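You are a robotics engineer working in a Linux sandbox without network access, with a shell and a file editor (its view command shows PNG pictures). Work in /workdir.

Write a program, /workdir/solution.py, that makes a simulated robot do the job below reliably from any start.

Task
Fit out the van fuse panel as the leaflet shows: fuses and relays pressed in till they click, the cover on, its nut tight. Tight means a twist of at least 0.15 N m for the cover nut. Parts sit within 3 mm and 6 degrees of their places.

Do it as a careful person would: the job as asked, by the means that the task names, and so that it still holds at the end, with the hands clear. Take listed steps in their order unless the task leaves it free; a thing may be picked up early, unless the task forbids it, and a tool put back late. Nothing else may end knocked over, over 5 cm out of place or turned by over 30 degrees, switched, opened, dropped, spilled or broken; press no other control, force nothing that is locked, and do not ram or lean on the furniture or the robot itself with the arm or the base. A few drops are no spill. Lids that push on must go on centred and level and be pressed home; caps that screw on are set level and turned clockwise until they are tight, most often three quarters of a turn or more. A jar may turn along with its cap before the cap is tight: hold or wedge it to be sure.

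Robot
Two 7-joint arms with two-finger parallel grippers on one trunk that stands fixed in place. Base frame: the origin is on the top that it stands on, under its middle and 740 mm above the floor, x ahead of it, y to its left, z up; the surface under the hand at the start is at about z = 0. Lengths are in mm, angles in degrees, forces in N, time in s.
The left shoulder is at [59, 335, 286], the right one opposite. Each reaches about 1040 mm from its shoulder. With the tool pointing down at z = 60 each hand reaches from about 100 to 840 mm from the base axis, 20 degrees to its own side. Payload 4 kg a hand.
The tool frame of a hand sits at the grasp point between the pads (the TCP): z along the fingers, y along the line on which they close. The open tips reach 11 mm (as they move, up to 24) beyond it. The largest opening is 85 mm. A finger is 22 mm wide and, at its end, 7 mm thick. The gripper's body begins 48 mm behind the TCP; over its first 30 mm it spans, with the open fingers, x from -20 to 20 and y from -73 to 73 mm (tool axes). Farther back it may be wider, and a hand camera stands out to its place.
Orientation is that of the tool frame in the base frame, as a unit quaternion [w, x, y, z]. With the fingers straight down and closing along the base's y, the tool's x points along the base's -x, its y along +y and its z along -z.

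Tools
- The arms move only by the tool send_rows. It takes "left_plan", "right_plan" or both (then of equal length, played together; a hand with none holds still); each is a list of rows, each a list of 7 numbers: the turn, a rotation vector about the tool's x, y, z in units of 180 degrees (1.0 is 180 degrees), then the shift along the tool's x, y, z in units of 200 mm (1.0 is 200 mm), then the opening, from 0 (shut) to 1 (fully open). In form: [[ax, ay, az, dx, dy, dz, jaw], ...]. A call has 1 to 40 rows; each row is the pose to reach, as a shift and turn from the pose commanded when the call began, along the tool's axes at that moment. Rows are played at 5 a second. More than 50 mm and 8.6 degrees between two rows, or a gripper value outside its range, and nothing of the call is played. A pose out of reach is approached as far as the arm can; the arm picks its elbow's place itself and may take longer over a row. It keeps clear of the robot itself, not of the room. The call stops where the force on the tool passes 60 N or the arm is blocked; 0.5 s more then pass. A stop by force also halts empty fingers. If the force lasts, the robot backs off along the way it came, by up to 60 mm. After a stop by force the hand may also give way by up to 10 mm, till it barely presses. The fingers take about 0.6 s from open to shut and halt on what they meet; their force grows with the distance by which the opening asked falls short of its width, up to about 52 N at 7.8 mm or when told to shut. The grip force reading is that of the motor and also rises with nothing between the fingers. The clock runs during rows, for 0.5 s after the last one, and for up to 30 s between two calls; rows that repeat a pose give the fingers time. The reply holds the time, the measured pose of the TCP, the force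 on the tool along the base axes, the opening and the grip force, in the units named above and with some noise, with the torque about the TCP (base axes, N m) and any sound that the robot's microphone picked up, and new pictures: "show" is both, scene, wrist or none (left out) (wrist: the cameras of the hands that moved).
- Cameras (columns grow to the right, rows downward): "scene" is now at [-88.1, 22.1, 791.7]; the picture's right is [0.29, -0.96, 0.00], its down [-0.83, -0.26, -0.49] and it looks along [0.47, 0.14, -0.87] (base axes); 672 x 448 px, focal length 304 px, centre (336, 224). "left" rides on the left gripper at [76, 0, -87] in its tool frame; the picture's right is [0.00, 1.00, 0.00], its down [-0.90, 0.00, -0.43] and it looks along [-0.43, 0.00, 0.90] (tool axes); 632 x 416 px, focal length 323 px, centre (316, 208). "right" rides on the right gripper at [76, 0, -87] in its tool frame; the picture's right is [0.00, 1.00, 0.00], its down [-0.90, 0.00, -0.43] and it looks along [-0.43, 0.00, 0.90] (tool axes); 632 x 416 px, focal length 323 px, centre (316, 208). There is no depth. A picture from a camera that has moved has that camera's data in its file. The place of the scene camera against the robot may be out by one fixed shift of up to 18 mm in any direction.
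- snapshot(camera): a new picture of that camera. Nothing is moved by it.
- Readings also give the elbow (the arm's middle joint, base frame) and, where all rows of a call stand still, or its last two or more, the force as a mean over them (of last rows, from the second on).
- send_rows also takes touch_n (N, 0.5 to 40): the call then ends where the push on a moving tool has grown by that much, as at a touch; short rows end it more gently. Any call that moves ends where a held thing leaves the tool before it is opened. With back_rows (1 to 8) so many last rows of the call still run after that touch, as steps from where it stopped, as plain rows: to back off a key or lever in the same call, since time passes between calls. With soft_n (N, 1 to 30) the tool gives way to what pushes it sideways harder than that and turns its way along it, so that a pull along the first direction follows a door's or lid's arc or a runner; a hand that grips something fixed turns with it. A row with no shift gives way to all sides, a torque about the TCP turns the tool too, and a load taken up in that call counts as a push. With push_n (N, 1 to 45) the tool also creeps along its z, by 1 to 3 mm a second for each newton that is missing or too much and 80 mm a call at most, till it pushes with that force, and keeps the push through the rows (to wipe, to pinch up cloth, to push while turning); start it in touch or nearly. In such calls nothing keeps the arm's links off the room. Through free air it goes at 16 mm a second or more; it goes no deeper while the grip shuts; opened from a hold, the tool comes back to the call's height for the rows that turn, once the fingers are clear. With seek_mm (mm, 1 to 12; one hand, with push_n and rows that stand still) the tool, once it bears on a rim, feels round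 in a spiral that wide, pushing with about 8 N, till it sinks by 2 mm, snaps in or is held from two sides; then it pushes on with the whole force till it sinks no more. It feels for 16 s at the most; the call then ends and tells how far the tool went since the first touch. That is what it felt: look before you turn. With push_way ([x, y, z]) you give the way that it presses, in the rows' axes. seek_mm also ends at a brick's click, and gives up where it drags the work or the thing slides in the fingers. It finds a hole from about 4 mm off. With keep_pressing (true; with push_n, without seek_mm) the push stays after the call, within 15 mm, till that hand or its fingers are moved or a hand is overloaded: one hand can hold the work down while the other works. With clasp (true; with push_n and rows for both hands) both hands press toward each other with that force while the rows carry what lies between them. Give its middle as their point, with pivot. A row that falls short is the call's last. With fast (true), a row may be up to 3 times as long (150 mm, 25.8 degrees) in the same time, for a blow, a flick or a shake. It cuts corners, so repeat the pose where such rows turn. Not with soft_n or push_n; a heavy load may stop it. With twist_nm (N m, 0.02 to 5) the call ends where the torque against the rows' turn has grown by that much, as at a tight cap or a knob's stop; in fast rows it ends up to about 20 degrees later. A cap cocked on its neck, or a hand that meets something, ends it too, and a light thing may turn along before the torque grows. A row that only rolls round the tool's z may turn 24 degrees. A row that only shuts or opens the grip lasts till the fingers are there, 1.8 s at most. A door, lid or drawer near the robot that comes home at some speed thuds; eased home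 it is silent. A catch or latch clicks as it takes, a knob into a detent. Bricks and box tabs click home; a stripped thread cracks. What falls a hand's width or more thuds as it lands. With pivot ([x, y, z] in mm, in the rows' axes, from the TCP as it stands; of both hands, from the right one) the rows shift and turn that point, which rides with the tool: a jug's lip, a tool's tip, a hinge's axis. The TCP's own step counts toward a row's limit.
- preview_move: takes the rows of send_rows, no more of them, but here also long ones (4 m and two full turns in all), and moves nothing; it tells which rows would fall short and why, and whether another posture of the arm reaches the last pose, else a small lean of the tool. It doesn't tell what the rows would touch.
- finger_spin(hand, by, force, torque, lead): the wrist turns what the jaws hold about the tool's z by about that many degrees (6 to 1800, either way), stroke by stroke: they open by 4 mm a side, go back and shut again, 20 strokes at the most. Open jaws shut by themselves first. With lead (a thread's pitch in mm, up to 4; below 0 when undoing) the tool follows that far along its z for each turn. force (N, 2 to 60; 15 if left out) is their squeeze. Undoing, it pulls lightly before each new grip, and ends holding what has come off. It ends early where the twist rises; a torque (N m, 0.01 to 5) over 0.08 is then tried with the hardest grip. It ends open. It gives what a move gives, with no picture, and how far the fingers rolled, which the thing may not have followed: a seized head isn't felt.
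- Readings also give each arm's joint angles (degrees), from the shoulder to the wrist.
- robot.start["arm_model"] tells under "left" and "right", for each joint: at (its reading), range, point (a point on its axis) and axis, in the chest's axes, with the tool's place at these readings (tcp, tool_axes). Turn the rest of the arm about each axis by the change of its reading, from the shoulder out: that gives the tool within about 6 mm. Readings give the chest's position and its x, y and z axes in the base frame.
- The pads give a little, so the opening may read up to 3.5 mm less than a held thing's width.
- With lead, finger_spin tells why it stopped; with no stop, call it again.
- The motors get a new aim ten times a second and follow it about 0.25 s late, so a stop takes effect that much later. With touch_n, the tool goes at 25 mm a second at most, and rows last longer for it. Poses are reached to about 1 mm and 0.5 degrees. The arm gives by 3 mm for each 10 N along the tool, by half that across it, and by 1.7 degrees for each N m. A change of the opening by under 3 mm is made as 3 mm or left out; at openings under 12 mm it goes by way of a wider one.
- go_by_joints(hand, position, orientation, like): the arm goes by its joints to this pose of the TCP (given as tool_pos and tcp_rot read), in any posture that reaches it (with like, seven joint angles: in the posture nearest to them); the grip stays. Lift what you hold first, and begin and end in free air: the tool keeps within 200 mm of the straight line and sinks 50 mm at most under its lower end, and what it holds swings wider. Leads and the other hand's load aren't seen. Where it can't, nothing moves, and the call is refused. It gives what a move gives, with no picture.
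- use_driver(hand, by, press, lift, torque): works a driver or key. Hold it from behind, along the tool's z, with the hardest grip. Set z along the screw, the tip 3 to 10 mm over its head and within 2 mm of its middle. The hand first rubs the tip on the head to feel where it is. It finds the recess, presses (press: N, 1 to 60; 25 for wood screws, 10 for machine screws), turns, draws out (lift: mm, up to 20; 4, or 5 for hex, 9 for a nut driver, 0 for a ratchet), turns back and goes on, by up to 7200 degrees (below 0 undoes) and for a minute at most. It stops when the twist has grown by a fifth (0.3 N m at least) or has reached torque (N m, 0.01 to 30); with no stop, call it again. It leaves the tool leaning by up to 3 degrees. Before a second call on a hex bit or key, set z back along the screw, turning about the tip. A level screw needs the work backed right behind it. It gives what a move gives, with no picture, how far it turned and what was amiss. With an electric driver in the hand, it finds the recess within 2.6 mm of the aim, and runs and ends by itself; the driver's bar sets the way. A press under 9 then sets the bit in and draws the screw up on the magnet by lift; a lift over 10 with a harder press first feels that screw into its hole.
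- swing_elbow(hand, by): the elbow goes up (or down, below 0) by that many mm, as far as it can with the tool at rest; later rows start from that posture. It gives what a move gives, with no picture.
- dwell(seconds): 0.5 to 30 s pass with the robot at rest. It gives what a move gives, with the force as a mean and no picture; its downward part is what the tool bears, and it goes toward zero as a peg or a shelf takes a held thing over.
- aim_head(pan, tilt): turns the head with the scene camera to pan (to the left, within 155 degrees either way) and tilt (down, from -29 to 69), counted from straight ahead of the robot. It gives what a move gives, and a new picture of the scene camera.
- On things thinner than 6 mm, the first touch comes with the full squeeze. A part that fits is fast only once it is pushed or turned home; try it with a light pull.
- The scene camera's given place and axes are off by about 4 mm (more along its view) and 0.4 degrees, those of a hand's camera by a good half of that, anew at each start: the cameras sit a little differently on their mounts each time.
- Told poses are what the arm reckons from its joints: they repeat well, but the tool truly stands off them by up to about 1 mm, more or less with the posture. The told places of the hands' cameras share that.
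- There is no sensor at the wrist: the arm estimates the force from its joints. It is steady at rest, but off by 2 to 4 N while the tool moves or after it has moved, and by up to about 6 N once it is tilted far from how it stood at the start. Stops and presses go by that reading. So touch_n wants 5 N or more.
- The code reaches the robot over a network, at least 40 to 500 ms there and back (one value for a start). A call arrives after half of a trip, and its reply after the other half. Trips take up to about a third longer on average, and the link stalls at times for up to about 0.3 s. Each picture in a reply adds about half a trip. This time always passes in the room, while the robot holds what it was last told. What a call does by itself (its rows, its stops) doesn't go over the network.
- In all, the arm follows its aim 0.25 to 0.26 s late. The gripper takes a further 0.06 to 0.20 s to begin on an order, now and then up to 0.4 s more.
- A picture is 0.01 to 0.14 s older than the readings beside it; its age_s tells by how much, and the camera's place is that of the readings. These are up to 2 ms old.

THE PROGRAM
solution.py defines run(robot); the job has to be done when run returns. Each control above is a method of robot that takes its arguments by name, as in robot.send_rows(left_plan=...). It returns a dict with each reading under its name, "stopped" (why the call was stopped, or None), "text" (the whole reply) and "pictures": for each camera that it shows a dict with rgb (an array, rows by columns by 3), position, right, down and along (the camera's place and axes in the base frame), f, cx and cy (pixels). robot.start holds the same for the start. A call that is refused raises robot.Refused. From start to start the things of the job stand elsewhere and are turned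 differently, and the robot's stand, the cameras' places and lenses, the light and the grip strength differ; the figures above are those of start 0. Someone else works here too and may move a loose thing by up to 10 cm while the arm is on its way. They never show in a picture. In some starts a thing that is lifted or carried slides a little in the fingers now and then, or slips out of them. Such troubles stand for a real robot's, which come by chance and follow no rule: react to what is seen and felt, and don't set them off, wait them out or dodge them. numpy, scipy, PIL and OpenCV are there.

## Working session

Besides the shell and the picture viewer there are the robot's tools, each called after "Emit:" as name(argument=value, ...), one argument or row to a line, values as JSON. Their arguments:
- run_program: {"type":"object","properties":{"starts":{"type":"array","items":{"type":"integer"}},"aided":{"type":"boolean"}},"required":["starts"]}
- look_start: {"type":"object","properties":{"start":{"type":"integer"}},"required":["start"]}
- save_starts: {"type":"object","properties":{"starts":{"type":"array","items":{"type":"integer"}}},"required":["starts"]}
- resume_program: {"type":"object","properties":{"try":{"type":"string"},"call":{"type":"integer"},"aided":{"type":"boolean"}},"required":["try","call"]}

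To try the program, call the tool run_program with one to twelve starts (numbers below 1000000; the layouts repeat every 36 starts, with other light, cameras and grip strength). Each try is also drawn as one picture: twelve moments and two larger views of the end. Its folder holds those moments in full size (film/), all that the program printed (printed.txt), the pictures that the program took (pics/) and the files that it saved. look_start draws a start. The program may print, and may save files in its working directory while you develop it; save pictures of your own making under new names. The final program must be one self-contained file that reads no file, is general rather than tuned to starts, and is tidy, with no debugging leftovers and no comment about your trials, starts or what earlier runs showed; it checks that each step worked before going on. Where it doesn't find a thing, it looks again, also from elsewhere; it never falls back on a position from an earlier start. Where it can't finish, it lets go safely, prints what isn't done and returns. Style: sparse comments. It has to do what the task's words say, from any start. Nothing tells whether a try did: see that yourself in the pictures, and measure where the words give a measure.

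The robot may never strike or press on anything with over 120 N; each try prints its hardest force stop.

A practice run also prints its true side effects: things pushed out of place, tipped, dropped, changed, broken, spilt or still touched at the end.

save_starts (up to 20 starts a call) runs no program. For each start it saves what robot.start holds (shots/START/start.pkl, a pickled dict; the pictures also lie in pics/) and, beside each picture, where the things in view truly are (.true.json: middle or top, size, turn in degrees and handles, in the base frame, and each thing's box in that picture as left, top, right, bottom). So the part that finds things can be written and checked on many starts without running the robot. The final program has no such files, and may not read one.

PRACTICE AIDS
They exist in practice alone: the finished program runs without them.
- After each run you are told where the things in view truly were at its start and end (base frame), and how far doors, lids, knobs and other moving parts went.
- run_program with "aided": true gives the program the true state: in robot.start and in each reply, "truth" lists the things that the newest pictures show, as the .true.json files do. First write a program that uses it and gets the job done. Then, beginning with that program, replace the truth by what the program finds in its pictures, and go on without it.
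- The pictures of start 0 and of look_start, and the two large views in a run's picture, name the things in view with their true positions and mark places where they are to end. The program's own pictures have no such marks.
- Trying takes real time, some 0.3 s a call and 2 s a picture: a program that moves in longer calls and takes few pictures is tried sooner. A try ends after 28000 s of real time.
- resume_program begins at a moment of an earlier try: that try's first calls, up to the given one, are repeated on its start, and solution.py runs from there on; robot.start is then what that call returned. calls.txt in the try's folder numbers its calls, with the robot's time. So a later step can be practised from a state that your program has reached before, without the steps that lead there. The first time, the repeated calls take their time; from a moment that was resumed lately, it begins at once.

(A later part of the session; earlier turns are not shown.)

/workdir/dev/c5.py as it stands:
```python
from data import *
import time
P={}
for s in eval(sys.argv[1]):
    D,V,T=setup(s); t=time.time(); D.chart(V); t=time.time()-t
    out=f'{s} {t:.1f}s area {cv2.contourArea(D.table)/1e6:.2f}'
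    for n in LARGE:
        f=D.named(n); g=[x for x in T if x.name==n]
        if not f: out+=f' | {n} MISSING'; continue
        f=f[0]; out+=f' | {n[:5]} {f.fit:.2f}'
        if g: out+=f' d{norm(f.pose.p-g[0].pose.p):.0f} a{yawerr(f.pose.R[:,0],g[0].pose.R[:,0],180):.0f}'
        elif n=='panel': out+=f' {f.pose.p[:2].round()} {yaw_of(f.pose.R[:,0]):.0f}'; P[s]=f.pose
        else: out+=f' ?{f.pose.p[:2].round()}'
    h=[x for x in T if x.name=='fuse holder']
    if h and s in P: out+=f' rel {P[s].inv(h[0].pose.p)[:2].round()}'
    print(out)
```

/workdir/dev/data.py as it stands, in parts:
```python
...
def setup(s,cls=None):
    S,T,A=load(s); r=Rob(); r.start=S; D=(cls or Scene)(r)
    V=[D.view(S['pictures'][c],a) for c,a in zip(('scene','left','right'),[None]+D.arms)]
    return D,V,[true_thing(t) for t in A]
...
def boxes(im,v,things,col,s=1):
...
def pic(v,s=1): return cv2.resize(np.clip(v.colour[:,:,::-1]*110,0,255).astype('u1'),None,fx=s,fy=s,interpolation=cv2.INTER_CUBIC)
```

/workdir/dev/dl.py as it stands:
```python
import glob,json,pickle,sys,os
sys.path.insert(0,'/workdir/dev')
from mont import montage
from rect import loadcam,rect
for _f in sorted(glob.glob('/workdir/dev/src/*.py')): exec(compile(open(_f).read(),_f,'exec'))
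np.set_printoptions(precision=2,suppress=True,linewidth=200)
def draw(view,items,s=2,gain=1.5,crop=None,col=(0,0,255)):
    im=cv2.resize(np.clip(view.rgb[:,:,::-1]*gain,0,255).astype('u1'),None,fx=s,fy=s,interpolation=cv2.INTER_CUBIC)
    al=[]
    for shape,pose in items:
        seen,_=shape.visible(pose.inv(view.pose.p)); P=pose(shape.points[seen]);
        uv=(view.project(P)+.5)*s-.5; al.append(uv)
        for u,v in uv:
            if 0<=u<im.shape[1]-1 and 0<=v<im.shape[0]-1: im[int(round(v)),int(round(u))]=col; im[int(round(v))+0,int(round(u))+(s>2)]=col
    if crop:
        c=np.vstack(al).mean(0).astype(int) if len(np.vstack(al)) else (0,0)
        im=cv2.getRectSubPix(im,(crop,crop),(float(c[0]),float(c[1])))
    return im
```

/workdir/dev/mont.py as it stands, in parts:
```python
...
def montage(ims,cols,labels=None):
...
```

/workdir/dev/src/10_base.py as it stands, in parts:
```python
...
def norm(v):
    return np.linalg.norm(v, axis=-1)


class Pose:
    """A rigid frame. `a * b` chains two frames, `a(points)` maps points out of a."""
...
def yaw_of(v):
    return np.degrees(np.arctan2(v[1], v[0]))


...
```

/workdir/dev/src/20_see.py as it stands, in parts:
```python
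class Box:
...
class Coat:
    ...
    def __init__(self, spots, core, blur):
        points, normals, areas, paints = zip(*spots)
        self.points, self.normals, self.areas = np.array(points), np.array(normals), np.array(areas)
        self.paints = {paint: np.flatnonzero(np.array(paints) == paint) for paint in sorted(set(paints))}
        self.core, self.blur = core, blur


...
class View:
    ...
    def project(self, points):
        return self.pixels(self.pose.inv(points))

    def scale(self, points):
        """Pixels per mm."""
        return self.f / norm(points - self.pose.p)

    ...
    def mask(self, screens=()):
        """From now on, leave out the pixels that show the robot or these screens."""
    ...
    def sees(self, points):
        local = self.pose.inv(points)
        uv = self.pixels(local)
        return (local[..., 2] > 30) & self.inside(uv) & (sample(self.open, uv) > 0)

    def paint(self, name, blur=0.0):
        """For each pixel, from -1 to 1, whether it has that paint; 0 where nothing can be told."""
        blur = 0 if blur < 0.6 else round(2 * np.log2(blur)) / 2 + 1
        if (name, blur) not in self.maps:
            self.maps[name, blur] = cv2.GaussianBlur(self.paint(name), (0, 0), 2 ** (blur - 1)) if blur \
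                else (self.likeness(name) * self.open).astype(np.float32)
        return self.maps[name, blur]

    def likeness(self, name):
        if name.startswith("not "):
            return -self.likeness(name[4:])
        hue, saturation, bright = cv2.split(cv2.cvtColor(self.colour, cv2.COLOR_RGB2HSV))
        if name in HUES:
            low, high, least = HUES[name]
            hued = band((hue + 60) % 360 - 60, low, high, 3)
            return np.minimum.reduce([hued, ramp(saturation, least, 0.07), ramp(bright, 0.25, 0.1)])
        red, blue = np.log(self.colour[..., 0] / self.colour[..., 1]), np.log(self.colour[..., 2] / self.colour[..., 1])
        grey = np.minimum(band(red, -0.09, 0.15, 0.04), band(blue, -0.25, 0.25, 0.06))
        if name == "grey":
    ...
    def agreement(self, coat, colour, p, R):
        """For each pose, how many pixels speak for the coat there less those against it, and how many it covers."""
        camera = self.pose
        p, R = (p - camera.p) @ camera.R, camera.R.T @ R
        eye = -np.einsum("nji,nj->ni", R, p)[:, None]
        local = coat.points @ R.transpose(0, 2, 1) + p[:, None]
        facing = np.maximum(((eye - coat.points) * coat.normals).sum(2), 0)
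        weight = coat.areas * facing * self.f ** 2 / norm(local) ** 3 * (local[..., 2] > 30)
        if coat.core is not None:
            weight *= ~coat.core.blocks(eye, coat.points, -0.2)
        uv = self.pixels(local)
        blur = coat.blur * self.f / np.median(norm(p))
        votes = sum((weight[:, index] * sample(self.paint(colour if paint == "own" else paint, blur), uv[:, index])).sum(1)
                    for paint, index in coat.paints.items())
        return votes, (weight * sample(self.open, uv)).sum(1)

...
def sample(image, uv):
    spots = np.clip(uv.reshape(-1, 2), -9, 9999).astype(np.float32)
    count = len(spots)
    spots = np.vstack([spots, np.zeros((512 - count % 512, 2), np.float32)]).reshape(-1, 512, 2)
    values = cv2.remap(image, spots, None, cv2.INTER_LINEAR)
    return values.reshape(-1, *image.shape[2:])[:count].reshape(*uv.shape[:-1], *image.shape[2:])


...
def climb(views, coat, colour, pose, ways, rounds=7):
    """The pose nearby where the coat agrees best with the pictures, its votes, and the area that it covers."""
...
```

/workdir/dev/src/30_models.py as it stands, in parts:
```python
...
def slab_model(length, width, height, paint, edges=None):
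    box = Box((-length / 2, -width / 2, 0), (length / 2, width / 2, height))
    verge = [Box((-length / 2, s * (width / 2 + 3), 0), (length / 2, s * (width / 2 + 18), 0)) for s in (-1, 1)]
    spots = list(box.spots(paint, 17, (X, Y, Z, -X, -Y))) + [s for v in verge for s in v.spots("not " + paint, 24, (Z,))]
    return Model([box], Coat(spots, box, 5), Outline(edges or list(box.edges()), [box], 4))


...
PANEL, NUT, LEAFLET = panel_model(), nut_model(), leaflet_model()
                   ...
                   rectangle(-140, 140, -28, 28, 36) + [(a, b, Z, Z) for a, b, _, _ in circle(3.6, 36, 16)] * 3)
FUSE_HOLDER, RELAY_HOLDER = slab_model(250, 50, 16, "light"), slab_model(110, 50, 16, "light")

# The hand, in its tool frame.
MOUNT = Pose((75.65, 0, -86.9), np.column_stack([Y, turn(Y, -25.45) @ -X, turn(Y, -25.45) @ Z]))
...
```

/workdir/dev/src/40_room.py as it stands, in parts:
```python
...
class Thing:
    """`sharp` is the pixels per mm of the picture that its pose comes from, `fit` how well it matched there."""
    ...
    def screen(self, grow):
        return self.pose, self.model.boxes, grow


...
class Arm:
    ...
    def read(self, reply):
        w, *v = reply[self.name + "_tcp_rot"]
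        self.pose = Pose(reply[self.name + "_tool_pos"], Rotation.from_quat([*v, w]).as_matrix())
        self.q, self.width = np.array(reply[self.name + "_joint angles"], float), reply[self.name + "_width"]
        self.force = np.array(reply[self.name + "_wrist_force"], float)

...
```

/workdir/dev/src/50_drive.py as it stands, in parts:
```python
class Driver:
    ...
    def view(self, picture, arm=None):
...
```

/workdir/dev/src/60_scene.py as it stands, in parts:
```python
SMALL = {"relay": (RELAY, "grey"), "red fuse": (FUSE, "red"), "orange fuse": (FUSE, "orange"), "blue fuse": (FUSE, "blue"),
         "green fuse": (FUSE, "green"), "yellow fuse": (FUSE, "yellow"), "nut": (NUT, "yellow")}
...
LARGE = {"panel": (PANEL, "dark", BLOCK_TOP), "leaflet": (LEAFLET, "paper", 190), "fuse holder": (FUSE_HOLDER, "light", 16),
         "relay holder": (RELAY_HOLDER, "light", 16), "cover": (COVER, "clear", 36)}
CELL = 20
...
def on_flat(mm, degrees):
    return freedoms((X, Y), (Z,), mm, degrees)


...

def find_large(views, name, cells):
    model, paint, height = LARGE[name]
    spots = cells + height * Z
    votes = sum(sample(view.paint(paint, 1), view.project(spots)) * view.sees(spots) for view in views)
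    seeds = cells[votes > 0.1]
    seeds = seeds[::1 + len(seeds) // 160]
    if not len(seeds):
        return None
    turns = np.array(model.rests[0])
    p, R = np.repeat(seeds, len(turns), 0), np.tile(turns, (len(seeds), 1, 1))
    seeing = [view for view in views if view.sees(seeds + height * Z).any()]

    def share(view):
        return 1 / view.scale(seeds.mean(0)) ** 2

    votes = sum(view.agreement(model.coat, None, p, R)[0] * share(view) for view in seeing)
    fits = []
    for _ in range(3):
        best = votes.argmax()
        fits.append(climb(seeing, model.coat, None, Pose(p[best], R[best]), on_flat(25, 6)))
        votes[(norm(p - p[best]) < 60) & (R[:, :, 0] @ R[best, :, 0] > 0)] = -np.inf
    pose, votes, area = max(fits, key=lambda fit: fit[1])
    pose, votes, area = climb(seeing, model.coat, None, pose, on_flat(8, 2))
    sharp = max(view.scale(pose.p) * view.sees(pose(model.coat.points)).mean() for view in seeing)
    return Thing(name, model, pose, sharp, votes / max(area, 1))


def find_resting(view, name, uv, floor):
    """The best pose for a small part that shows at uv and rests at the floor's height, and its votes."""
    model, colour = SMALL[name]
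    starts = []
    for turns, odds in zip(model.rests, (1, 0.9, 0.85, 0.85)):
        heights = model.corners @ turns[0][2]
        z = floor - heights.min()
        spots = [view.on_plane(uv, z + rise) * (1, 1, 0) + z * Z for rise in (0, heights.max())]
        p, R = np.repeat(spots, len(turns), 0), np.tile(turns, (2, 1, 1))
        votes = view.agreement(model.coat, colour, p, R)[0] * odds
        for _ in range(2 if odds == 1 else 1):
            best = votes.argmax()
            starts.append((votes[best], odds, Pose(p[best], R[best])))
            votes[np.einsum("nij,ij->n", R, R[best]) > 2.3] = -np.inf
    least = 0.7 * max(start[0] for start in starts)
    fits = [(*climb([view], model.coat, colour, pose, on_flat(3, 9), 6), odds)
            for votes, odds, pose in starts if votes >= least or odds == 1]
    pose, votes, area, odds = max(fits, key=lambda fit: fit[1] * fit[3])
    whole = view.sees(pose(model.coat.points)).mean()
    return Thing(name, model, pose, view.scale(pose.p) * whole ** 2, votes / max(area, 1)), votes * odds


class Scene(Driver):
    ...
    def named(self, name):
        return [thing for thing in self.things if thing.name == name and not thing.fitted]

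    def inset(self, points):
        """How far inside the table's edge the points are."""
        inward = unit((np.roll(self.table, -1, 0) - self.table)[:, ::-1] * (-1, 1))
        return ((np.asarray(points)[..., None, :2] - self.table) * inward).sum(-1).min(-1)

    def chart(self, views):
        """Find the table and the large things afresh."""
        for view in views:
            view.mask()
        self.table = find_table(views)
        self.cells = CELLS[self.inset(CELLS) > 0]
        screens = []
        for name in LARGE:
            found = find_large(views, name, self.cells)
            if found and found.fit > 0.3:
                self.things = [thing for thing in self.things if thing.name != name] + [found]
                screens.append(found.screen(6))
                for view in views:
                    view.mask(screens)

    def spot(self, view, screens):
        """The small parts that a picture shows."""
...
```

```bash
cd /workdir/dev; python3 - <<'EOF'
import re
s=open('src/60_scene.py').read()
old=s[s.index('def find_large'):s.index('def find_resting')]
new='''def find_large(views, name, cells):
    model, paint, height = LARGE[name]
    spots = cells + height * Z
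    shown = sum(sample(view.paint(paint, 1), view.project(spots)) * view.sees(spots) for view in views) > 0.1
    if not shown.any():
        return None
    seeds = cells[shown][::1 + shown.sum() // 160]
    if model is LEAFLET:
        coarse = cells[~(cells % (2 * CELL)).any(1)]
        seeds = coarse[norm(coarse[:, None] - seeds).min(1) < 150]
    turns = np.array(model.rests[0])
    p, R = np.repeat(seeds, len(turns), 0), np.tile(turns, (len(seeds), 1, 1))
    views = [view for view in views if view.sees(spots[shown]).any()]
    votes = sum(view.agreement(model.coat, None, p, R)[0] / view.scale(p) ** 2 for view in views)
    fits = []
    for _ in range(4):
        best = votes.argmax()
        fits.append(climb(views, model.coat, None, Pose(p[best], R[best]), on_flat(25, 6)))
        votes[(norm(p - p[best]) < 60) & (R[:, :, 0] @ R[best, :, 0] > 0.7)] = -np.inf
    return refit_large(views, name, max(fits, key=lambda fit: fit[1])[0])


def refit_large(views, name, pose):
    model = LARGE[name][0]
    pose, votes, area = climb(views, model.coat, None, pose, on_flat(8, 2))
    return Thing(name, model, pose, max(view.clarity(model, pose) for view in views), votes / max(area, 1))


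'''
s=s.replace(old,new)
s=s.replace('''    whole = view.sees(pose(model.coat.points)).mean()
    return Thing(name, model, pose, view.scale(pose.p) * whole ** 2, votes / max(area, 1)), votes * odds''','''    return Thing(name, model, pose, view.clarity(model, pose), votes / max(area, 1)), votes * odds''')
open('src/60_scene.py','w').write(s)
s=open('src/20_see.py').read()
s=s.replace('''    def paint(self, name, blur=0.0):''','''    def clarity(self, model, pose):
        """Pixels per mm on a thing, less for what is hidden of it."""
        return self.scale(pose.p) * self.sees(pose(model.coat.points)).mean() ** 2

    def paint(self, name, blur=0.0):''')
open('src/20_see.py','w').write(s)
s=open('c5.py').read()
s=s.replace("{f.fit:.2f}'","{f.fit:.2f}/{f.sharp:.2f}'")
open('c5.py','w').write(s)
EOF
python3 c5.py 'range(36)'; python3 -c "
from data import *
D,V,T=setup(0); print(D.arms[0].chain.limits.T, D.arms[1].chain.limits.T)"
```

```text
0 2.2s area 0.99 | panel 0.83/0.42 [317. 257.] -134 | leafl 0.78/0.25 d141 a88 | fuse  0.63/0.79 d4 a0 | relay 0.86/0.37 d15 a-1 | cover 0.69/0.21 d14 a5 rel [-344.  -30.]
1 1.6s area 1.04 | panel 0.79/0.41 [ 198. -149.] -90 | leafl 0.83/0.34 d10 a2 | fuse  0.78/0.40 d14 a-0 | relay 0.60/0.03 d35 a26 | cover 0.72/0.37 d8 a1 rel [-349.  -41.]
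2 1.8s area 0.94 | panel 0.77/0.51 [320. 258.] -134 | leafl 0.41/0.20 d149 a-15 | fuse  0.61/0.65 d4 a0 | relay 0.88/0.42 d21 a-0 | cover 0.76/0.35 d11 a-8 rel [-341.  -26.]
3 1.6s area 1.06 | panel 0.87/0.39 [184. -44.] -90 | leafl 0.88/0.31 d3 a-0 | fuse  0.68/0.19 d7 a-1 | relay 0.76/0.22 d9 a-0 | cover 0.78/0.50 d3 a-1 rel [-344.  -22.]
4 1.8s area 0.84 | panel 0.92/0.42 [319. 253.] -134 | leafl 0.84/0.15 d18 a2 | fuse  0.62/0.73 d9 a-1 | relay 0.87/0.35 d8 a0 | cover 0.71/0.61 d7 a0 rel [-346.  -29.]
5 1.4s area 0.93 | panel 0.89/0.33 [297.  54.] -179 | leafl 0.60/0.18 d17 a70 | fuse  0.61/0.26 d2 a-1 | relay 0.89/0.27 ?[40. 80.] | cover 0.76/0.24 d4 a3 rel [-354.  -31.]
6 1.9s area 1.03 | panel 0.80/0.37 [ 248. -182.] -90 | leafl 0.89/0.27 d6 a-1 | fuse  0.68/0.38 d17 a-1 | relay 0.59/0.05 ?[ 221. -445.] | cover 0.85/0.33 d6 a-1 rel [-332.  -39.]
7 1.6s area 0.91 | panel 0.86/0.32 [303.  49.] -177 | leafl 0.50/0.24 d72 a-89 | fuse  0.62/0.43 d2 a-1 | relay 0.86/0.24 ?[38. 76.] | cover 0.80/0.13 d39 a7 rel [-349.  -22.]
8 1.6s area 1.05 | panel 0.87/0.30 [ 194. -136.] -89 | leafl 0.80/0.52 d3 a-0 | fuse  0.74/0.28 ?[162. 203.] | relay 0.81/0.01 d27 a43 | cover 0.79/0.19 d3 a-1
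9 1.9s area 1.02 | panel 0.90/0.45 [321. 257.] -135 | leafl 0.85/0.32 d10 a-0 | fuse  0.70/0.86 d2 a0 | relay 0.91/0.31 d11 a1 | cover 0.79/0.67 d6 a0 rel [-341.  -34.]
10 1.6s area 1.07 | panel 0.86/0.31 [ 240. -152.] -90 | leafl 0.86/0.27 d10 a-4 | fuse  0.77/0.31 d2 a-0 | relay 0.50/0.14 d21 a-87 | cover 0.90/0.76 d1 a-0 rel [-352.  -29.]
11 1.4s area 1.05 | panel 0.84/0.32 [ 249. -245.] -90 | leafl 0.83/0.30 d7 a1 | fuse  0.71/0.34 ?[224. 114.] | relay 0.54/0.03 ?[ 182. -262.] | cover 0.75/0.69 d7 a1
12 1.9s area 0.87 | panel 0.93/0.46 [317. 257.] -134 | leafl 0.88/0.19 d9 a1 | fuse  0.60/0.70 d3 a0 | relay 0.90/0.41 d16 a0 | cover 0.75/0.69 d2 a0 rel [-344.  -26.]
13 2.0s area 0.90 | panel 0.93/0.48 [312. 244.] -134 | leafl 0.66/0.15 d372 a31 | fuse  0.66/0.84 d581 a0 | relay 0.92/0.75 d416 a3 | cover 0.71/0.12 d35 a-0 rel [-357.  -31.]
14 1.8s area 0.93 | panel 0.81/0.45 [315. 252.] -133 | leafl 0.85/0.15 d17 a-0 | fuse  0.62/0.63 d6 a-1 | relay 0.87/0.40 d16 a1 | cover 0.77/0.64 d1 a-0 rel [-349.  -23.]
15 1.8s area 0.90 | panel 0.85/0.48 [317. 257.] -134 | leafl 0.86/0.31 d13 a1 | fuse  0.66/0.62 d5 a-0 | relay 0.87/0.35 ?[ 98. 100.] | cover 0.77/0.60 d4 a0 rel [-344.  -27.]
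16 1.3s area 1.04 | panel 0.86/0.33 [ 185. -129.] -90 | leafl 0.83/0.41 d1 a-1 | fuse  0.78/0.30 ?[156. 209.] | relay 0.79/0.01 ?[ 196. -284.] | cover 0.84/0.30 d5 a-2
17 1.4s area 1.03 | panel 0.81/0.38 [ 254. -202.] -90 | leafl 0.86/0.27 d11 a-1 | fuse  0.69/0.39 ?[225. 140.] | relay 0.67/0.03 d210 a-15 | cover 0.81/0.50 d5 a2
18 1.6s area 1.01 | panel 0.50/0.40 [ 245. -197.] -89 | leafl 0.86/0.25 d10 a-1 | fuse  0.75/0.41 ?[192. 146.] | relay 0.68/0.07 ?[ 24. 367.] | cover 0.71/0.66 d3 a1
19 1.3s area 1.04 | panel 0.80/0.37 [ 233. -188.] -90 | leafl 0.88/0.23 d10 a-2 | fuse  0.69/0.37 ?[204. 155.] | relay 0.79/0.01 d24 a44 | cover 0.86/0.62 d1 a-1
20 1.5s area 1.03 | panel 0.87/0.35 [ 250. -206.] -90 | leafl 0.86/0.26 d9 a-2 | fuse  0.71/0.35 ?[218. 135.] | relay holder MISSING | cover 0.83/0.74 d6 a1
21 1.9s area 0.97 | panel 0.87/0.50 [321. 260.] -133 | leafl 0.86/0.16 d13 a-1 | fuse  0.61/0.77 d1 a0 | relay 0.86/0.37 d11 a0 | cover 0.85/0.53 d1 a2 rel [-340.  -22.]
22 1.7s area 1.02 | panel 0.83/0.30 [ 176. -252.] -89 | leafl 0.79/0.29 d8 a-3 | fuse  0.74/0.42 ?[141.  84.] | relay 1.00/0.00 ?[-87. 250.] | cover 0.70/0.36 d9 a-2
23 1.7s area 1.05 | panel 0.78/0.34 [ 244. -207.] -90 | leafl 0.79/0.25 d21 a-8 | fuse  0.73/0.35 ?[200. 148.] | relay 0.33/0.19 d131 a39 | cover 0.82/0.67 d3 a0
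24 1.7s area 1.00 | panel 0.89/0.31 [251. 321.] -134 | leafl 0.89/0.24 d7 a1 | fuse  0.76/0.75 d4 a-0 | relay 0.88/0.35 ?[ 48. 157.] | cover 0.69/0.33 d10 a1 rel [-346.  -33.]
25 1.7s area 1.01 | panel 0.92/0.46 [321. 253.] -134 | leafl 0.88/0.24 d14 a1 | fuse  0.68/0.75 d5 a-0 | relay 0.82/0.37 d7 a0 | cover 0.80/0.73 d2 a0 rel [-344.  -35.]
26 1.5s area 1.03 | panel 0.77/0.33 [ 212. -234.] -90 | leafl 0.75/0.24 d24 a-11 | fuse  0.68/0.36 ?[180. 113.] | relay 0.54/0.04 ?[ 236. -470.] | cover 0.81/0.63 d5 a-1
27 1.7s area 0.90 | panel 0.87/0.49 [321. 256.] -134 | leafl 0.45/0.17 d399 a32 | fuse  0.68/0.70 d466 a1 | relay 0.83/0.66 d524 a-1 | cover MISSING rel [-342.  -30.]
28 1.6s area 1.01 | panel 0.83/0.34 [ 195. -238.] -89 | leafl 0.91/0.28 d6 a-0 | fuse  0.71/0.41 ?[163.  99.] | relay 0.76/0.03 ?[ 235. -467.] | cover 0.80/0.74 d5 a-0
29 1.1s area 1.05 | panel 0.86/0.37 [191. 154.] -90 | leafl 0.79/0.19 d15 a-5 | fuse  0.55/0.15 d542 a6 | relay holder MISSING | cover 0.79/0.33 d4 a0 rel [-346.  -32.]
30 1.4s area 1.06 | panel 0.82/0.35 [ 249. -134.] -90 | leafl 0.85/0.25 d8 a2 | fuse  0.67/0.35 ?[215. 217.] | relay 0.81/0.02 d70 a3 | cover 0.80/0.68 d6 a0
31 1.6s area 1.06 | panel 0.85/0.35 [ 232. -253.] -89 | leafl 0.85/0.29 d5 a2 | fuse  0.74/0.39 ?[199.  91.] | relay 0.91/0.07 d407 a36 | cover 0.85/0.73 d2 a-0
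32 1.1s area 0.80 | panel 0.89/0.28 [308.  61.] 180 | leafl 0.71/0.24 ?[ 416. -302.] | fuse  0.61/0.23 ?[652.  89.] | relay 0.94/0.30 ?[ 42. 102.] | cover 0.55/0.25 d4 a-1
33 1.7s area 1.02 | panel 0.93/0.32 [323. 258.] -134 | leafl 0.50/0.42 d113 a-42 | fuse  0.65/0.74 d8 a0 | relay 0.65/0.23 d591 a28 | cover 0.78/0.17 d6 a1 rel [-340.  -32.]
34 1.4s area 1.06 | panel 0.82/0.24 [ 205. -259.] -89 | leafl 0.90/0.26 d3 a-1 | fuse  0.71/0.30 ?[172.  86.] | relay 0.77/0.02 ?[ 257. -310.] | cover 0.73/0.69 d1 a-0
35 1.0s area 0.98 | panel 0.84/0.31 [ 188. -205.] -88 | leafl 0.82/0.44 d8 a-1 | fuse  0.68/0.34 ?[154. 132.] | relay 0.70/0.02 ?[414.  66.] | cover 0.92/0.40 d3 a1
[[-175. -126. -175.    2. -175. -117. -175.]
 [ 175.  126.  175.  145.  175.  117.  175.]] [[-175. -126. -175.    2. -175. -117. -175.]
 [ 175.  126.  175.  145.  175.  117.  175.]]
```

```bash
cd /workdir/dev; cat > c7.py <<'EOF'
from data import *
ims=[]
for s in eval(sys.argv[1]):
    D,V,T=setup(s); D.chart(V)
    f=D.named('leaflet')[0]; g=[t for t in T if t.name=='leaflet'][0]
    for v in V: v.mask([D.named('panel')[0].screen(6)])
    for t in (f,g):
        print(s,t.pose.p, round(yaw_of(t.pose.R[:,0])),[np.round(np.array(v.agreement(LEAFLET.coat,None,t.pose.p[None],t.pose.R[None]))[:,0]/v.scale(t.pose.p)**2).tolist() for v in V], D.inset(t.pose.p).round())
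    for v in V:
        im=cv2.cvtColor(((v.paint('paper')+1)*127).astype('u1'),cv2.COLOR_GRAY2BGR); boxes(im,v,[g],(0,255,0)); boxes(im,v,[f],(0,0,255)); ims.append(im)
cv2.imwrite('/workdir/view/a.png',montage(ims,3))
EOF
python3 c7.py 0,5,13,27
```

```text
0 [ 471.94 -127.07    0.  ] -58 [[76219.0, 182654.0], [0.0, 0.0], [160741.0, 193429.0]] 119.0
0 [556. -14.   0.] -146 [[76966.0, 125640.0], [9122.0, 9177.0], [119721.0, 135290.0]] 141.0
5 [ 402.9  -357.92    0.  ] -110 [[65937.0, 200564.0], [2977.0, 3686.0], [97002.0, 148209.0]] 94.0
5 [ 412. -344.    0.] 180 [[105359.0, 193806.0], [119.0, 0.0], [77909.0, 91034.0]] 107.0
13 [318.16 277.15   0.  ] -102 [[3234.0, 162522.0], [45678.0, 82678.0], [143568.0, 184503.0]] 298.0
13 [532. -27.   0.] -133 [[109193.0, 152326.0], [21876.0, 29441.0], [111412.0, 125211.0]] 170.0
27 [320.45 241.2    0.  ] -100 [[7440.0, 173008.0], [43667.0, 119967.0], [94772.0, 165409.0]] 336.0
27 [684.  77.   0.] -132 [[78663.0, 112595.0], [41432.0, 47900.0], [82511.0, 101349.0]] 122.0
```

View /workdir/view/a.png

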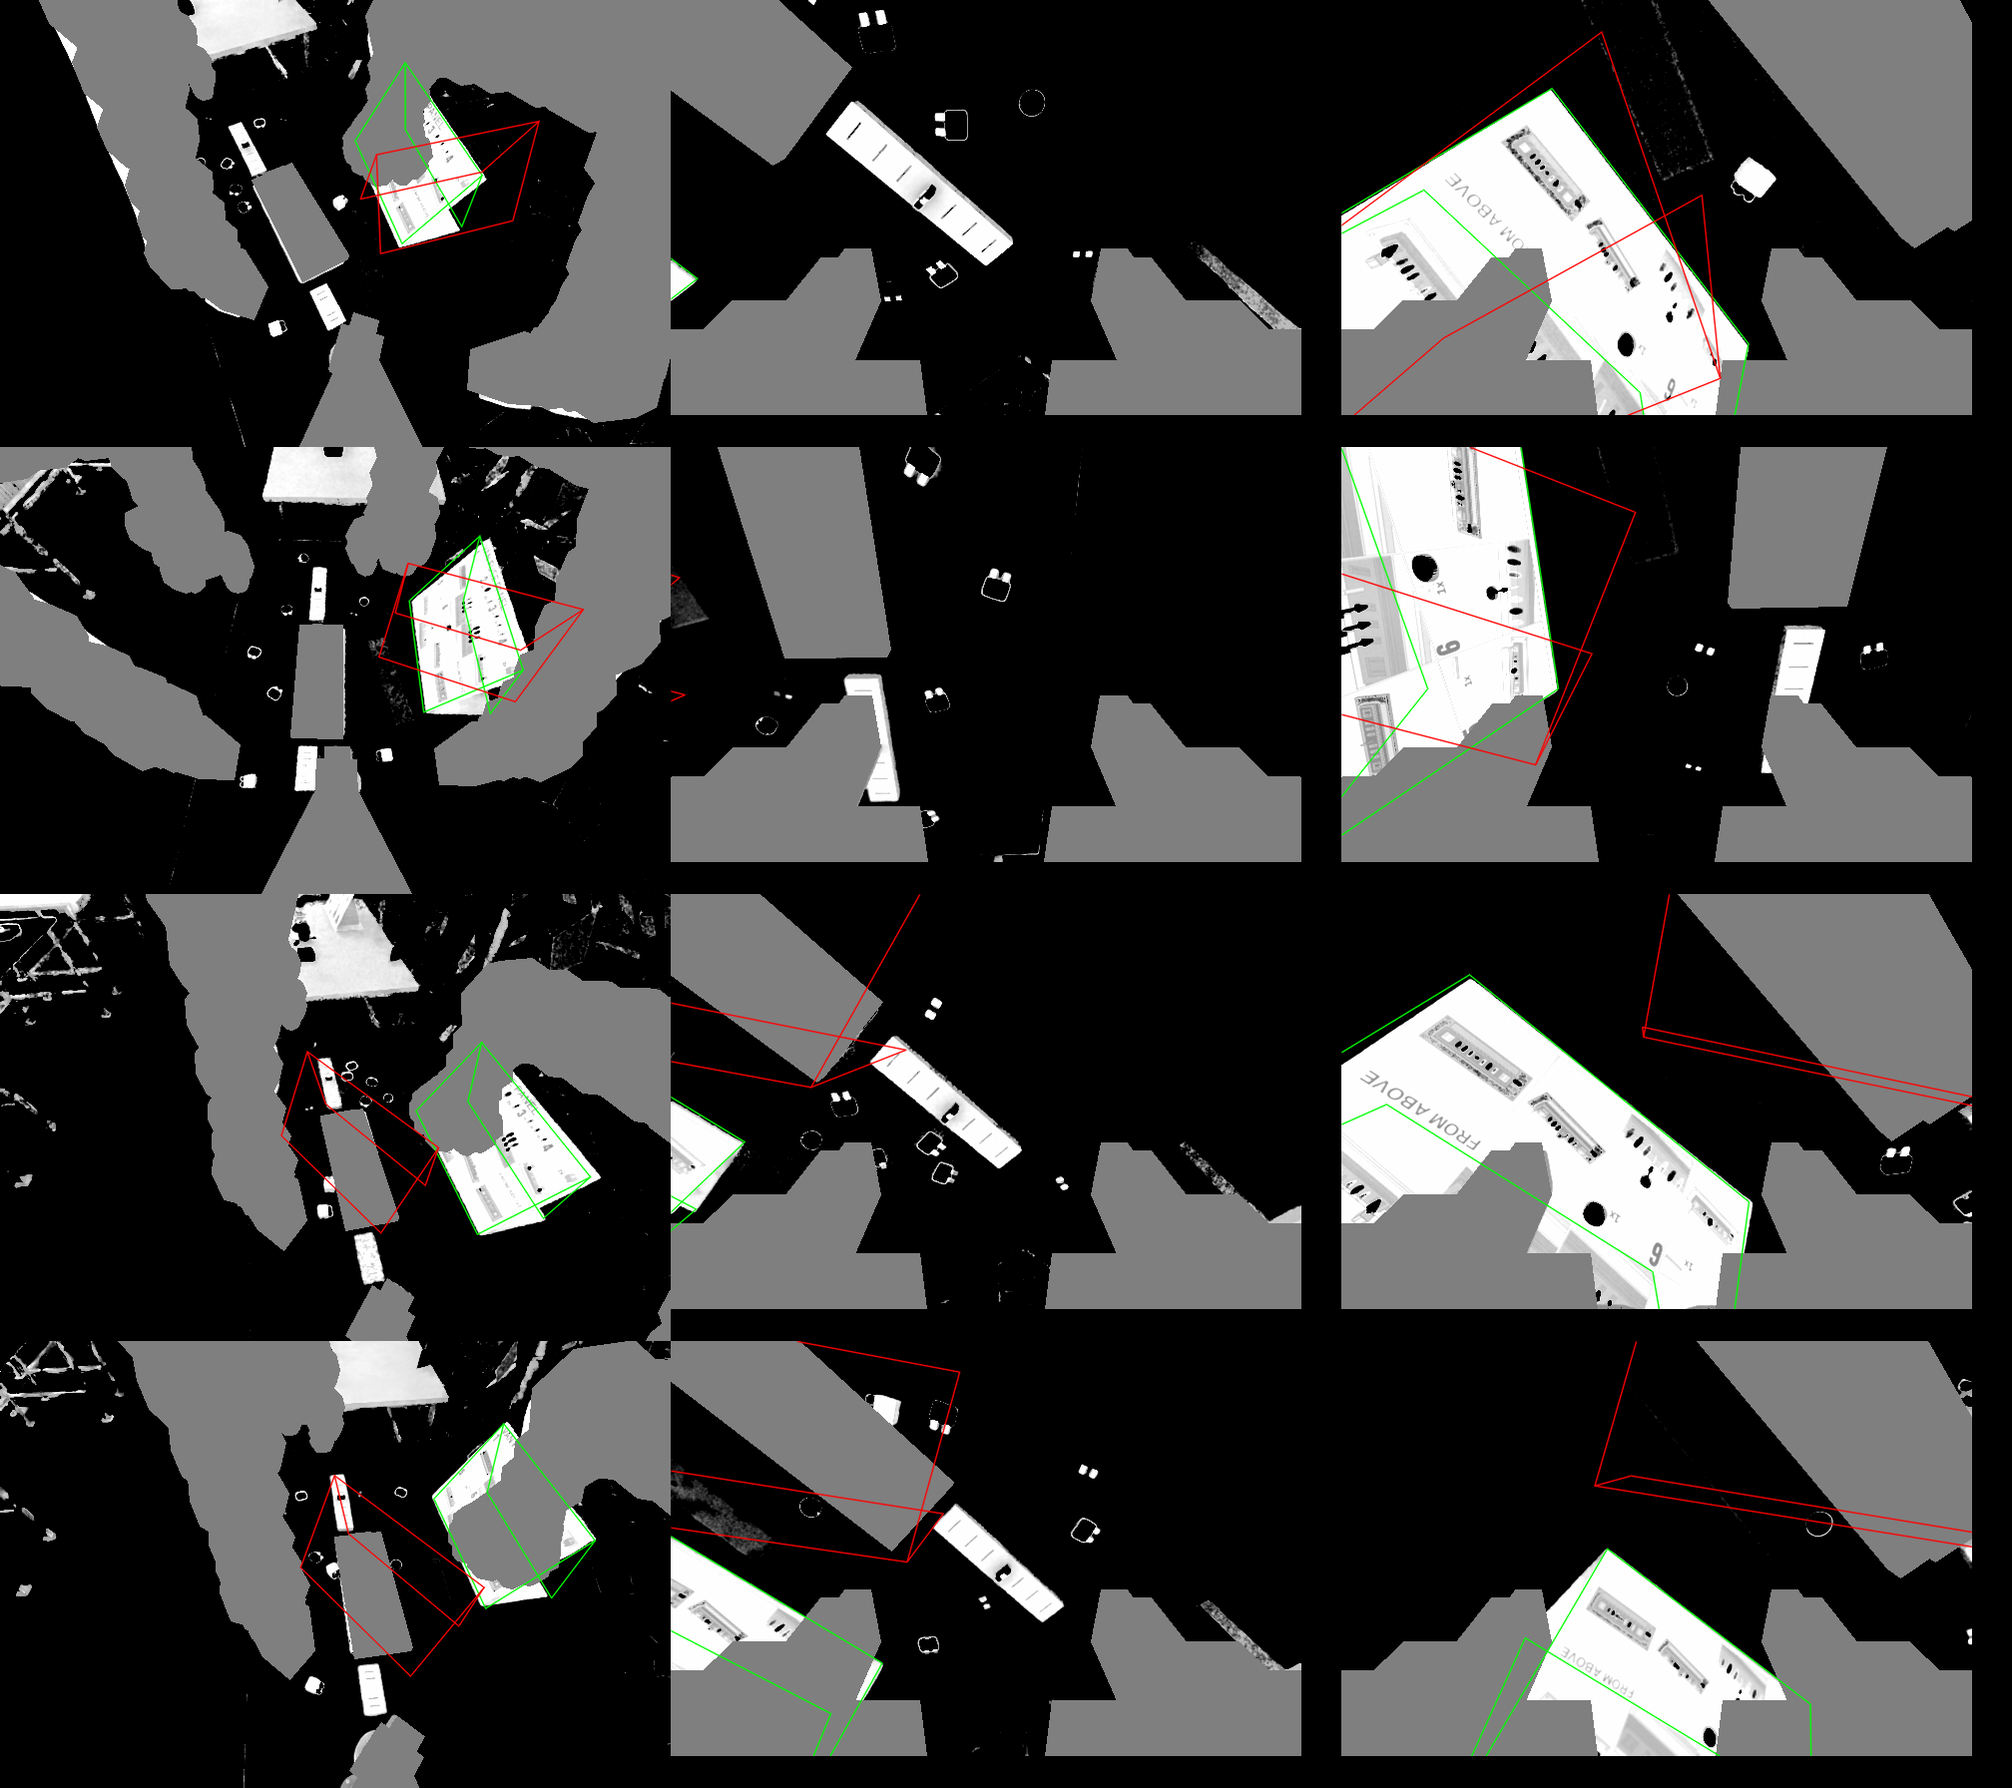

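```bash
cd /workdir/dev; python3 - <<'EOF'
s=open('src/20_see.py').read()
s=s.replace("return -self.likeness(name[4:])","return -np.maximum(self.likeness(name[4:]), 0)")
s=s.replace("""        self.core, self.blur = core, blur
""","""        self.own = np.array([not paint.startswith("not ") for paint in paints])
        self.core, self.blur = core, blur
""")
s=s.replace("return votes, (weight * sample(self.open, uv)).sum(1)","return votes, (weight * sample(self.open, uv)) @ coat.own")
s=s.replace("self.sees(pose(model.coat.points)).mean() ** 2","self.sees(pose(model.coat.points[model.coat.own])).mean() ** 2")
open('src/20_see.py','w').write(s)
s=open('src/60_scene.py').read()
s=s.replace("view.agreement(model.coat, None, p, R)[0] / view.scale(p) ** 2 for view in views","view.agreement(model.coat, None, p, R)[0] for view in views")
open('src/60_scene.py','w').write(s)
EOF
python3 c5.py 'range(36)'
```

```text
0 1.8s area 0.99 | panel 0.82/0.42 [317. 257.] -134 | leafl 0.82/0.22 d10 a-1 | fuse  0.49/0.79 d4 a0 | relay 0.81/0.37 d16 a-0 | cover 0.83/0.35 d5 a-1 rel [-344.  -30.]
1 1.2s area 1.04 | panel 0.79/0.41 [ 198. -149.] -90 | leafl 0.83/0.43 d6 a2 | fuse  0.69/0.41 d13 a0 | relay 0.77/0.01 d29 a85 | cover 0.66/0.37 d5 a1 rel [-349.  -41.]
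2 1.4s area 0.94 | panel 0.77/0.51 [320. 258.] -134 | leafl 0.80/0.09 d18 a5 | fuse  0.47/0.65 d5 a0 | relay 0.83/0.42 d21 a-0 | cover 0.87/0.36 d12 a-4 rel [-342.  -25.]
3 1.2s area 1.06 | panel 0.87/0.39 [184. -44.] -90 | leafl 0.85/0.37 d5 a-0 | fuse  0.61/0.16 d10 a-0 | relay 0.75/0.21 d10 a0 | cover 0.85/0.52 d3 a-1 rel [-344.  -22.]
4 1.3s area 0.84 | panel 0.92/0.42 [319. 253.] -134 | leafl 0.79/0.18 d12 a2 | fuse  0.49/0.73 d6 a-0 | relay 0.82/0.35 d8 a1 | cover 0.75/0.56 d1 a1 rel [-346.  -29.]
5 1.2s area 0.93 | panel 0.89/0.33 [297.  54.] -179 | leafl 0.77/0.28 d10 a3 | fuse  0.46/0.26 d3 a-1 | relay 0.87/0.32 ?[38. 80.] | cover 0.76/0.32 d7 a-0 rel [-354.  -31.]
6 1.5s area 1.03 | panel 0.80/0.37 [ 248. -182.] -90 | leafl 0.86/0.33 d5 a-1 | fuse  0.56/0.38 d18 a-0 | relay 0.80/0.06 ?[ 482. -744.] | cover 0.89/0.36 d5 a-1 rel [-332.  -39.]
7 1.1s area 0.91 | panel 0.87/0.33 [302.  46.] -175 | leafl 0.74/0.27 d5 a-0 | fuse  0.52/0.42 d0 a-1 | relay 0.83/0.28 ?[37. 76.] | cover 0.83/0.32 d14 a5 rel [-350.  -15.]
8 1.3s area 1.05 | panel 0.87/0.30 [ 194. -136.] -89 | leafl 0.77/0.55 d2 a-0 | fuse  0.64/0.29 ?[161. 204.] | relay 4.60/0.00 d24 a-68 | cover 0.88/0.22 d4 a-1
9 1.5s area 1.02 | panel 0.90/0.45 [321. 257.] -135 | leafl 0.81/0.42 d10 a0 | fuse  0.58/0.86 d3 a0 | relay 0.88/0.31 d11 a-0 | cover 0.88/0.67 d6 a0 rel [-341.  -33.]
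10 1.2s area 1.07 | panel 0.86/0.31 [ 240. -152.] -90 | leafl 0.83/0.34 d5 a-4 | fuse  0.68/0.31 d2 a-0 | relay 0.79/0.04 d40 a83 | cover 0.94/0.76 d0 a-0 rel [-352.  -29.]
11 1.1s area 1.05 | panel 0.84/0.32 [ 249. -244.] -90 | leafl 0.78/0.35 d7 a0 | fuse  0.61/0.34 ?[223. 115.] | relay 0.46/0.01 ?[ 200. -252.] | cover 0.77/0.69 d7 a1
12 1.4s area 0.87 | panel 0.93/0.46 [317. 257.] -134 | leafl 0.82/0.25 d7 a1 | fuse  0.46/0.70 d3 a-0 | relay 0.86/0.41 d17 a0 | cover 0.76/0.70 d3 a-0 rel [-344.  -25.]
13 1.5s area 0.90 | panel 0.91/0.50 [323. 252.] -134 | leafl 0.80/0.23 d7 a0 | fuse  0.57/0.67 d7 a0 | relay 0.82/0.37 d7 a-2 | cover 0.88/0.87 d4 a0 rel [-343.  -36.]
14 1.4s area 0.93 | panel 0.81/0.45 [315. 252.] -133 | leafl 0.81/0.19 d16 a-1 | fuse  0.47/0.63 d6 a-0 | relay 0.81/0.40 d16 a0 | cover 0.75/0.64 d0 a0 rel [-350.  -22.]
15 1.5s area 0.90 | panel 0.85/0.48 [317. 257.] -134 | leafl 0.82/0.38 d9 a1 | fuse  0.53/0.62 d5 a-0 | relay 0.84/0.35 ?[ 98. 100.] | cover 0.81/0.59 d4 a-0 rel [-344.  -27.]
16 1.1s area 1.04 | panel 0.86/0.33 [ 185. -129.] -90 | leafl 0.80/0.50 d1 a0 | fuse  0.70/0.31 ?[155. 210.] | relay holder MISSING | cover 0.83/0.30 d5 a-2
17 1.3s area 1.03 | panel 0.81/0.38 [ 254. -202.] -90 | leafl 0.86/0.30 d7 a-3 | fuse  0.56/0.39 ?[224. 140.] | relay 0.52/0.01 d168 a80 | cover 0.80/0.50 d5 a2
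18 1.4s area 1.01 | panel 0.49/0.40 [ 245. -199.] -89 | leafl 0.83/0.29 d7 a-1 | fuse  0.65/0.41 ?[191. 146.] | relay 0.45/0.06 ?[ 25. 382.] | cover 0.72/0.66 d3 a1
19 1.2s area 1.04 | panel 0.80/0.37 [ 233. -188.] -90 | leafl 0.83/0.26 d9 a-2 | fuse  0.57/0.37 ?[203. 156.] | relay 0.54/0.00 d34 a-64 | cover 0.89/0.62 d0 a-0
20 1.2s area 1.03 | panel 0.87/0.35 [ 250. -206.] -90 | leafl 0.84/0.30 d5 a-2 | fuse  0.61/0.35 ?[218. 135.] | relay holder MISSING | cover 0.82/0.74 d6 a1
21 1.5s area 0.97 | panel 0.87/0.50 [321. 259.] -133 | leafl 0.80/0.17 d12 a0 | fuse  0.49/0.77 d1 a0 | relay 0.81/0.37 d11 a-0 | cover 0.91/0.53 d1 a2 rel [-340.  -23.]
22 1.3s area 1.02 | panel 0.83/0.30 [ 176. -252.] -89 | leafl 0.71/0.32 d4 a-5 | fuse  0.63/0.42 ?[140.  85.] | relay 0.89/0.02 ?[ 379. -832.] | cover 0.67/0.36 d9 a-2
23 1.4s area 1.05 | panel 0.78/0.34 [ 244. -207.] -90 | leafl 0.82/0.26 d12 a-2 | fuse  0.64/0.35 ?[199. 149.] | relay 0.94/0.01 d394 a18 | cover 0.83/0.67 d3 a0
24 1.5s area 1.00 | panel 0.89/0.31 [251. 321.] -134 | leafl 0.83/0.31 d6 a-1 | fuse  0.68/0.75 d3 a-0 | relay 0.85/0.35 ?[ 48. 157.] | cover 0.71/0.33 d9 a4 rel [-346.  -33.]
25 1.5s area 1.01 | panel 0.92/0.46 [321. 253.] -134 | leafl 0.83/0.25 d11 a1 | fuse  0.56/0.75 d6 a-0 | relay 0.75/0.37 d7 a1 | cover 0.82/0.73 d1 a-1 rel [-344.  -35.]
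26 1.1s area 1.03 | panel 0.77/0.33 [ 212. -233.] -90 | leafl 0.78/0.27 d11 a-2 | fuse  0.56/0.36 ?[179. 117.] | relay holder MISSING | cover 0.81/0.63 d4 a-0
27 1.4s area 0.90 | panel 0.87/0.49 [321. 256.] -134 | leafl 0.83/0.10 d13 a1 | fuse  0.58/0.61 d5 a0 | relay 0.83/0.40 d12 a-2 | cover 0.86/0.85 d3 a0 rel [-342.  -30.]
28 1.3s area 1.01 | panel 0.83/0.34 [ 195. -238.] -89 | leafl 0.87/0.34 d5 a-0 | fuse  0.58/0.41 ?[162. 109.] | relay 0.63/0.02 ?[ 414. -850.] | cover 0.84/0.74 d5 a0
29 1.0s area 1.05 | panel 0.86/0.37 [191. 154.] -90 | leafl 0.80/0.19 d4 a-0 | fuse  0.35/0.14 d542 a0 | relay holder MISSING | cover 0.87/0.33 d5 a1 rel [-346.  -32.]
30 1.2s area 1.06 | panel 0.82/0.35 [ 249. -134.] -90 | leafl 0.85/0.30 d6 a-0 | fuse  0.54/0.35 ?[214. 215.] | relay 0.73/0.07 d7 a0 | cover 0.81/0.68 d5 a0
31 1.4s area 1.06 | panel 0.85/0.35 [ 232. -253.] -89 | leafl 0.83/0.38 d5 a2 | fuse  0.64/0.39 ?[198.  92.] | relay 0.88/0.07 d410 a36 | cover 0.92/0.75 d2 a-0
32 1.1s area 0.80 | panel 0.89/0.28 [308.  61.] 180 | leafl 0.71/0.25 ?[ 413. -307.] | fuse  0.56/0.23 ?[653.  95.] | relay 0.93/0.30 ?[ 42. 101.] | cover 0.48/0.25 d4 a-1
33 1.6s area 1.02 | panel 0.93/0.32 [323. 258.] -134 | leafl 0.81/0.16 d14 a-0 | fuse  0.53/0.74 d8 a-0 | relay 0.88/0.32 d13 a-1 | cover 0.93/0.52 d2 a0 rel [-340.  -32.]
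34 1.4s area 1.06 | panel 0.82/0.24 [ 205. -259.] -89 | leafl 0.87/0.29 d3 a-1 | fuse  0.59/0.30 ?[171.  87.] | relay 0.65/0.01 ?[ 243. -399.] | cover 0.85/0.69 d1 a3
35 1.2s area 0.98 | panel 0.84/0.31 [ 188. -205.] -88 | leafl 0.83/0.62 d7 a-2 | fuse  0.55/0.34 ?[152. 133.] | relay 0.56/0.01 ?[411.  80.] | cover 0.92/0.38 d3 a0
```

```bash
cd /workdir/dev; python3 - <<'EOF'
s=open('src/60_scene.py').read()
s=s.replace("""    return Thing(name, model, pose, max(view.clarity(model, pose) for view in views), votes / max(area, 1))
""","""    shown = np.any([view.sees(pose(model.coat.points[model.coat.own])) for view in views], 0).mean()
    return Thing(name, model, pose, max(view.clarity(model, pose) for view in views), (shown > 0.5) * votes / max(area, 1))
""")
s=s.replace("found.fit > 0.3:","found.fit > 0.38:")
open('src/60_scene.py','w').write(s)
s=open('src/30_models.py').read()
s=s.replace("""FUSE_HOLDER, RELAY_HOLDER = slab_model(250, 50, 16, "light"), slab_model(110, 50, 16, "light")
""","""FUSE_HOLDER, RELAY_HOLDER = slab_model(250, 50, 16, "light"), slab_model(110, 50, 16, "light")
FUSE_HOLDER.boxes.append(Box((-5, -15, 16), (5, 15, 38)))  # the spare fuse
""")
open('src/30_models.py','w').write(s)
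EOF
cat > c8.py <<'EOF'
from data import *
import time
crops=[];labs=[]
for s in eval(sys.argv[1]):
    D,V,T=setup(s); D.chart(V)
    screens=[t.screen(5) for t in D.things]
    for k,v in enumerate(V):
        t0=time.time(); F=D.spot(v,screens); t0=time.time()-t0
        v.mask(screens)
        out=f'{s} v{k} {t0:.1f}s:'
        S=[t for t in T if t.name in SMALL]; used=[]
        for f in F:
            g=min(S,key=lambda t:norm(t.pose.p-f.pose.p)); d=norm(g.pose.p-f.pose.p)
            ok=g.name==f.name and d<(35 if k==0 else 12)
            a=0 if f.model is NUT else np.degrees(np.arccos(np.clip(f.pose.R[:,2]@g.pose.R[:,2],-1,1)))
            up=np.abs(f.pose.R[2]).argmax(); upok=up==np.abs(g.pose.R[2]).argmax()
            if ok: used.append(g)
            bad=not ok or (a>(10 if k else 40)) or not upok
            if bad or len(sys.argv)>2: out+=f' [{f.name} {"FALSE " if not ok else ""}d{d:.0f} a{a:.0f} up{up} fit{f.fit:.2f} s{f.sharp:.2f}]'
            if bad and (k or not ok):
                im=pic(v,3); boxes(im,v,[f],(0,0,255),3); c=(v.project(f.pose.p)+.5)*3; crops.append(cv2.getRectSubPix(im,(200,200),tuple(map(float,c)))); labs.append(f'{s}/{k} {f.name[:3]}')
        for g in S:
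            if g not in used and v.clarity(g.model,g.pose)>0.7*v.scale(g.pose.p):
                out+=f' MISS {g.name} s{v.scale(g.pose.p):.2f}'
                im=pic(v,3); boxes(im,v,[g],(0,255,0),3); c=(v.project(g.pose.p)+.5)*3; crops.append(cv2.getRectSubPix(im,(200,200),tuple(map(float,c)))); labs.append(f'{s}/{k} miss')
        print(out,len(F))
cv2.imwrite('/workdir/view/a.png',montage(crops[:90],10,labs))
EOF
python3 c8.py 'range(18)'
```

```text
0 v0 0.3s: [nut d14 a0 up0 fit0.71 s0.08] 9
0 v1 0.2s: 6
0 v2 0.1s: 1
1 v0 0.3s: [relay d32 a175 up0 fit0.34 s0.14] [relay FALSE d66 a142 up0 fit0.83 s0.10] [yellow fuse FALSE d220 a118 up1 fit0.41 s0.18] MISS green fuse s0.38 9
1 v1 0.2s: [relay d10 a165 up0 fit0.79 s0.16] 6
1 v2 0.0s: 0
2 v0 0.4s: 9
2 v1 0.2s: 7
2 v2 0.1s: 2
3 v0 0.2s: 7
3 v1 0.1s: 4
3 v2 0.1s: 3
4 v0 0.3s: [nut d9 a0 up0 fit0.57 s0.23] 9
4 v1 0.2s: [yellow fuse FALSE d8 a90 up0 fit0.59 s0.30] MISS nut s0.65 7
4 v2 0.2s: 5
5 v0 0.3s: 9
5 v1 0.1s: 6
5 v2 0.1s: 4
6 v0 0.3s: [relay FALSE d159 a65 up0 fit0.85 s0.20] 9
6 v1 0.1s: 3
6 v2 0.1s: 2
7 v0 0.3s: [nut d16 a0 up0 fit0.75 s0.28] 8
7 v1 0.1s: 2
7 v2 0.1s: [nut d7 a0 up0 fit0.82 s0.81] 4
8 v0 0.3s: 8
8 v1 0.1s: 2
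8 v2 0.1s: 1
9 v0 0.3s: [relay d5 a180 up0 fit0.76 s0.31] [nut d13 a0 up0 fit0.70 s0.27] MISS green fuse s0.23 6
9 v1 0.1s: 4
9 v2 0.2s: 5
10 v0 0.3s: [relay d10 a144 up0 fit0.36 s0.29] [green fuse d5 a179 up0 fit0.32 s0.31] 9
10 v1 0.2s: 3
10 v2 0.1s: 2
11 v0 0.3s: 8
11 v1 0.1s: 3
11 v2 0.1s: 2
12 v0 0.3s: [nut d16 a0 up0 fit0.81 s0.24] 6
12 v1 0.2s: 6
12 v2 0.1s: 4
13 v0 0.4s: MISS green fuse s0.24 8
13 v1 0.2s: 7
13 v2 0.1s: 1
14 v0 0.4s: [nut d14 a0 up0 fit0.54 s0.29] 9
14 v1 0.2s: 5
14 v2 0.2s: 3
15 v0 0.3s: [yellow fuse d18 a176 up0 fit0.69 s0.23] MISS green fuse s0.26 8
15 v1 0.1s: 5
15 v2 0.1s: 2
16 v0 0.3s: MISS green fuse s0.31 7
16 v1 0.1s: 2
16 v2 0.1s: 0
17 v0 0.3s: 9
17 v1 0.1s: 4
17 v2 0.0s: 1
```

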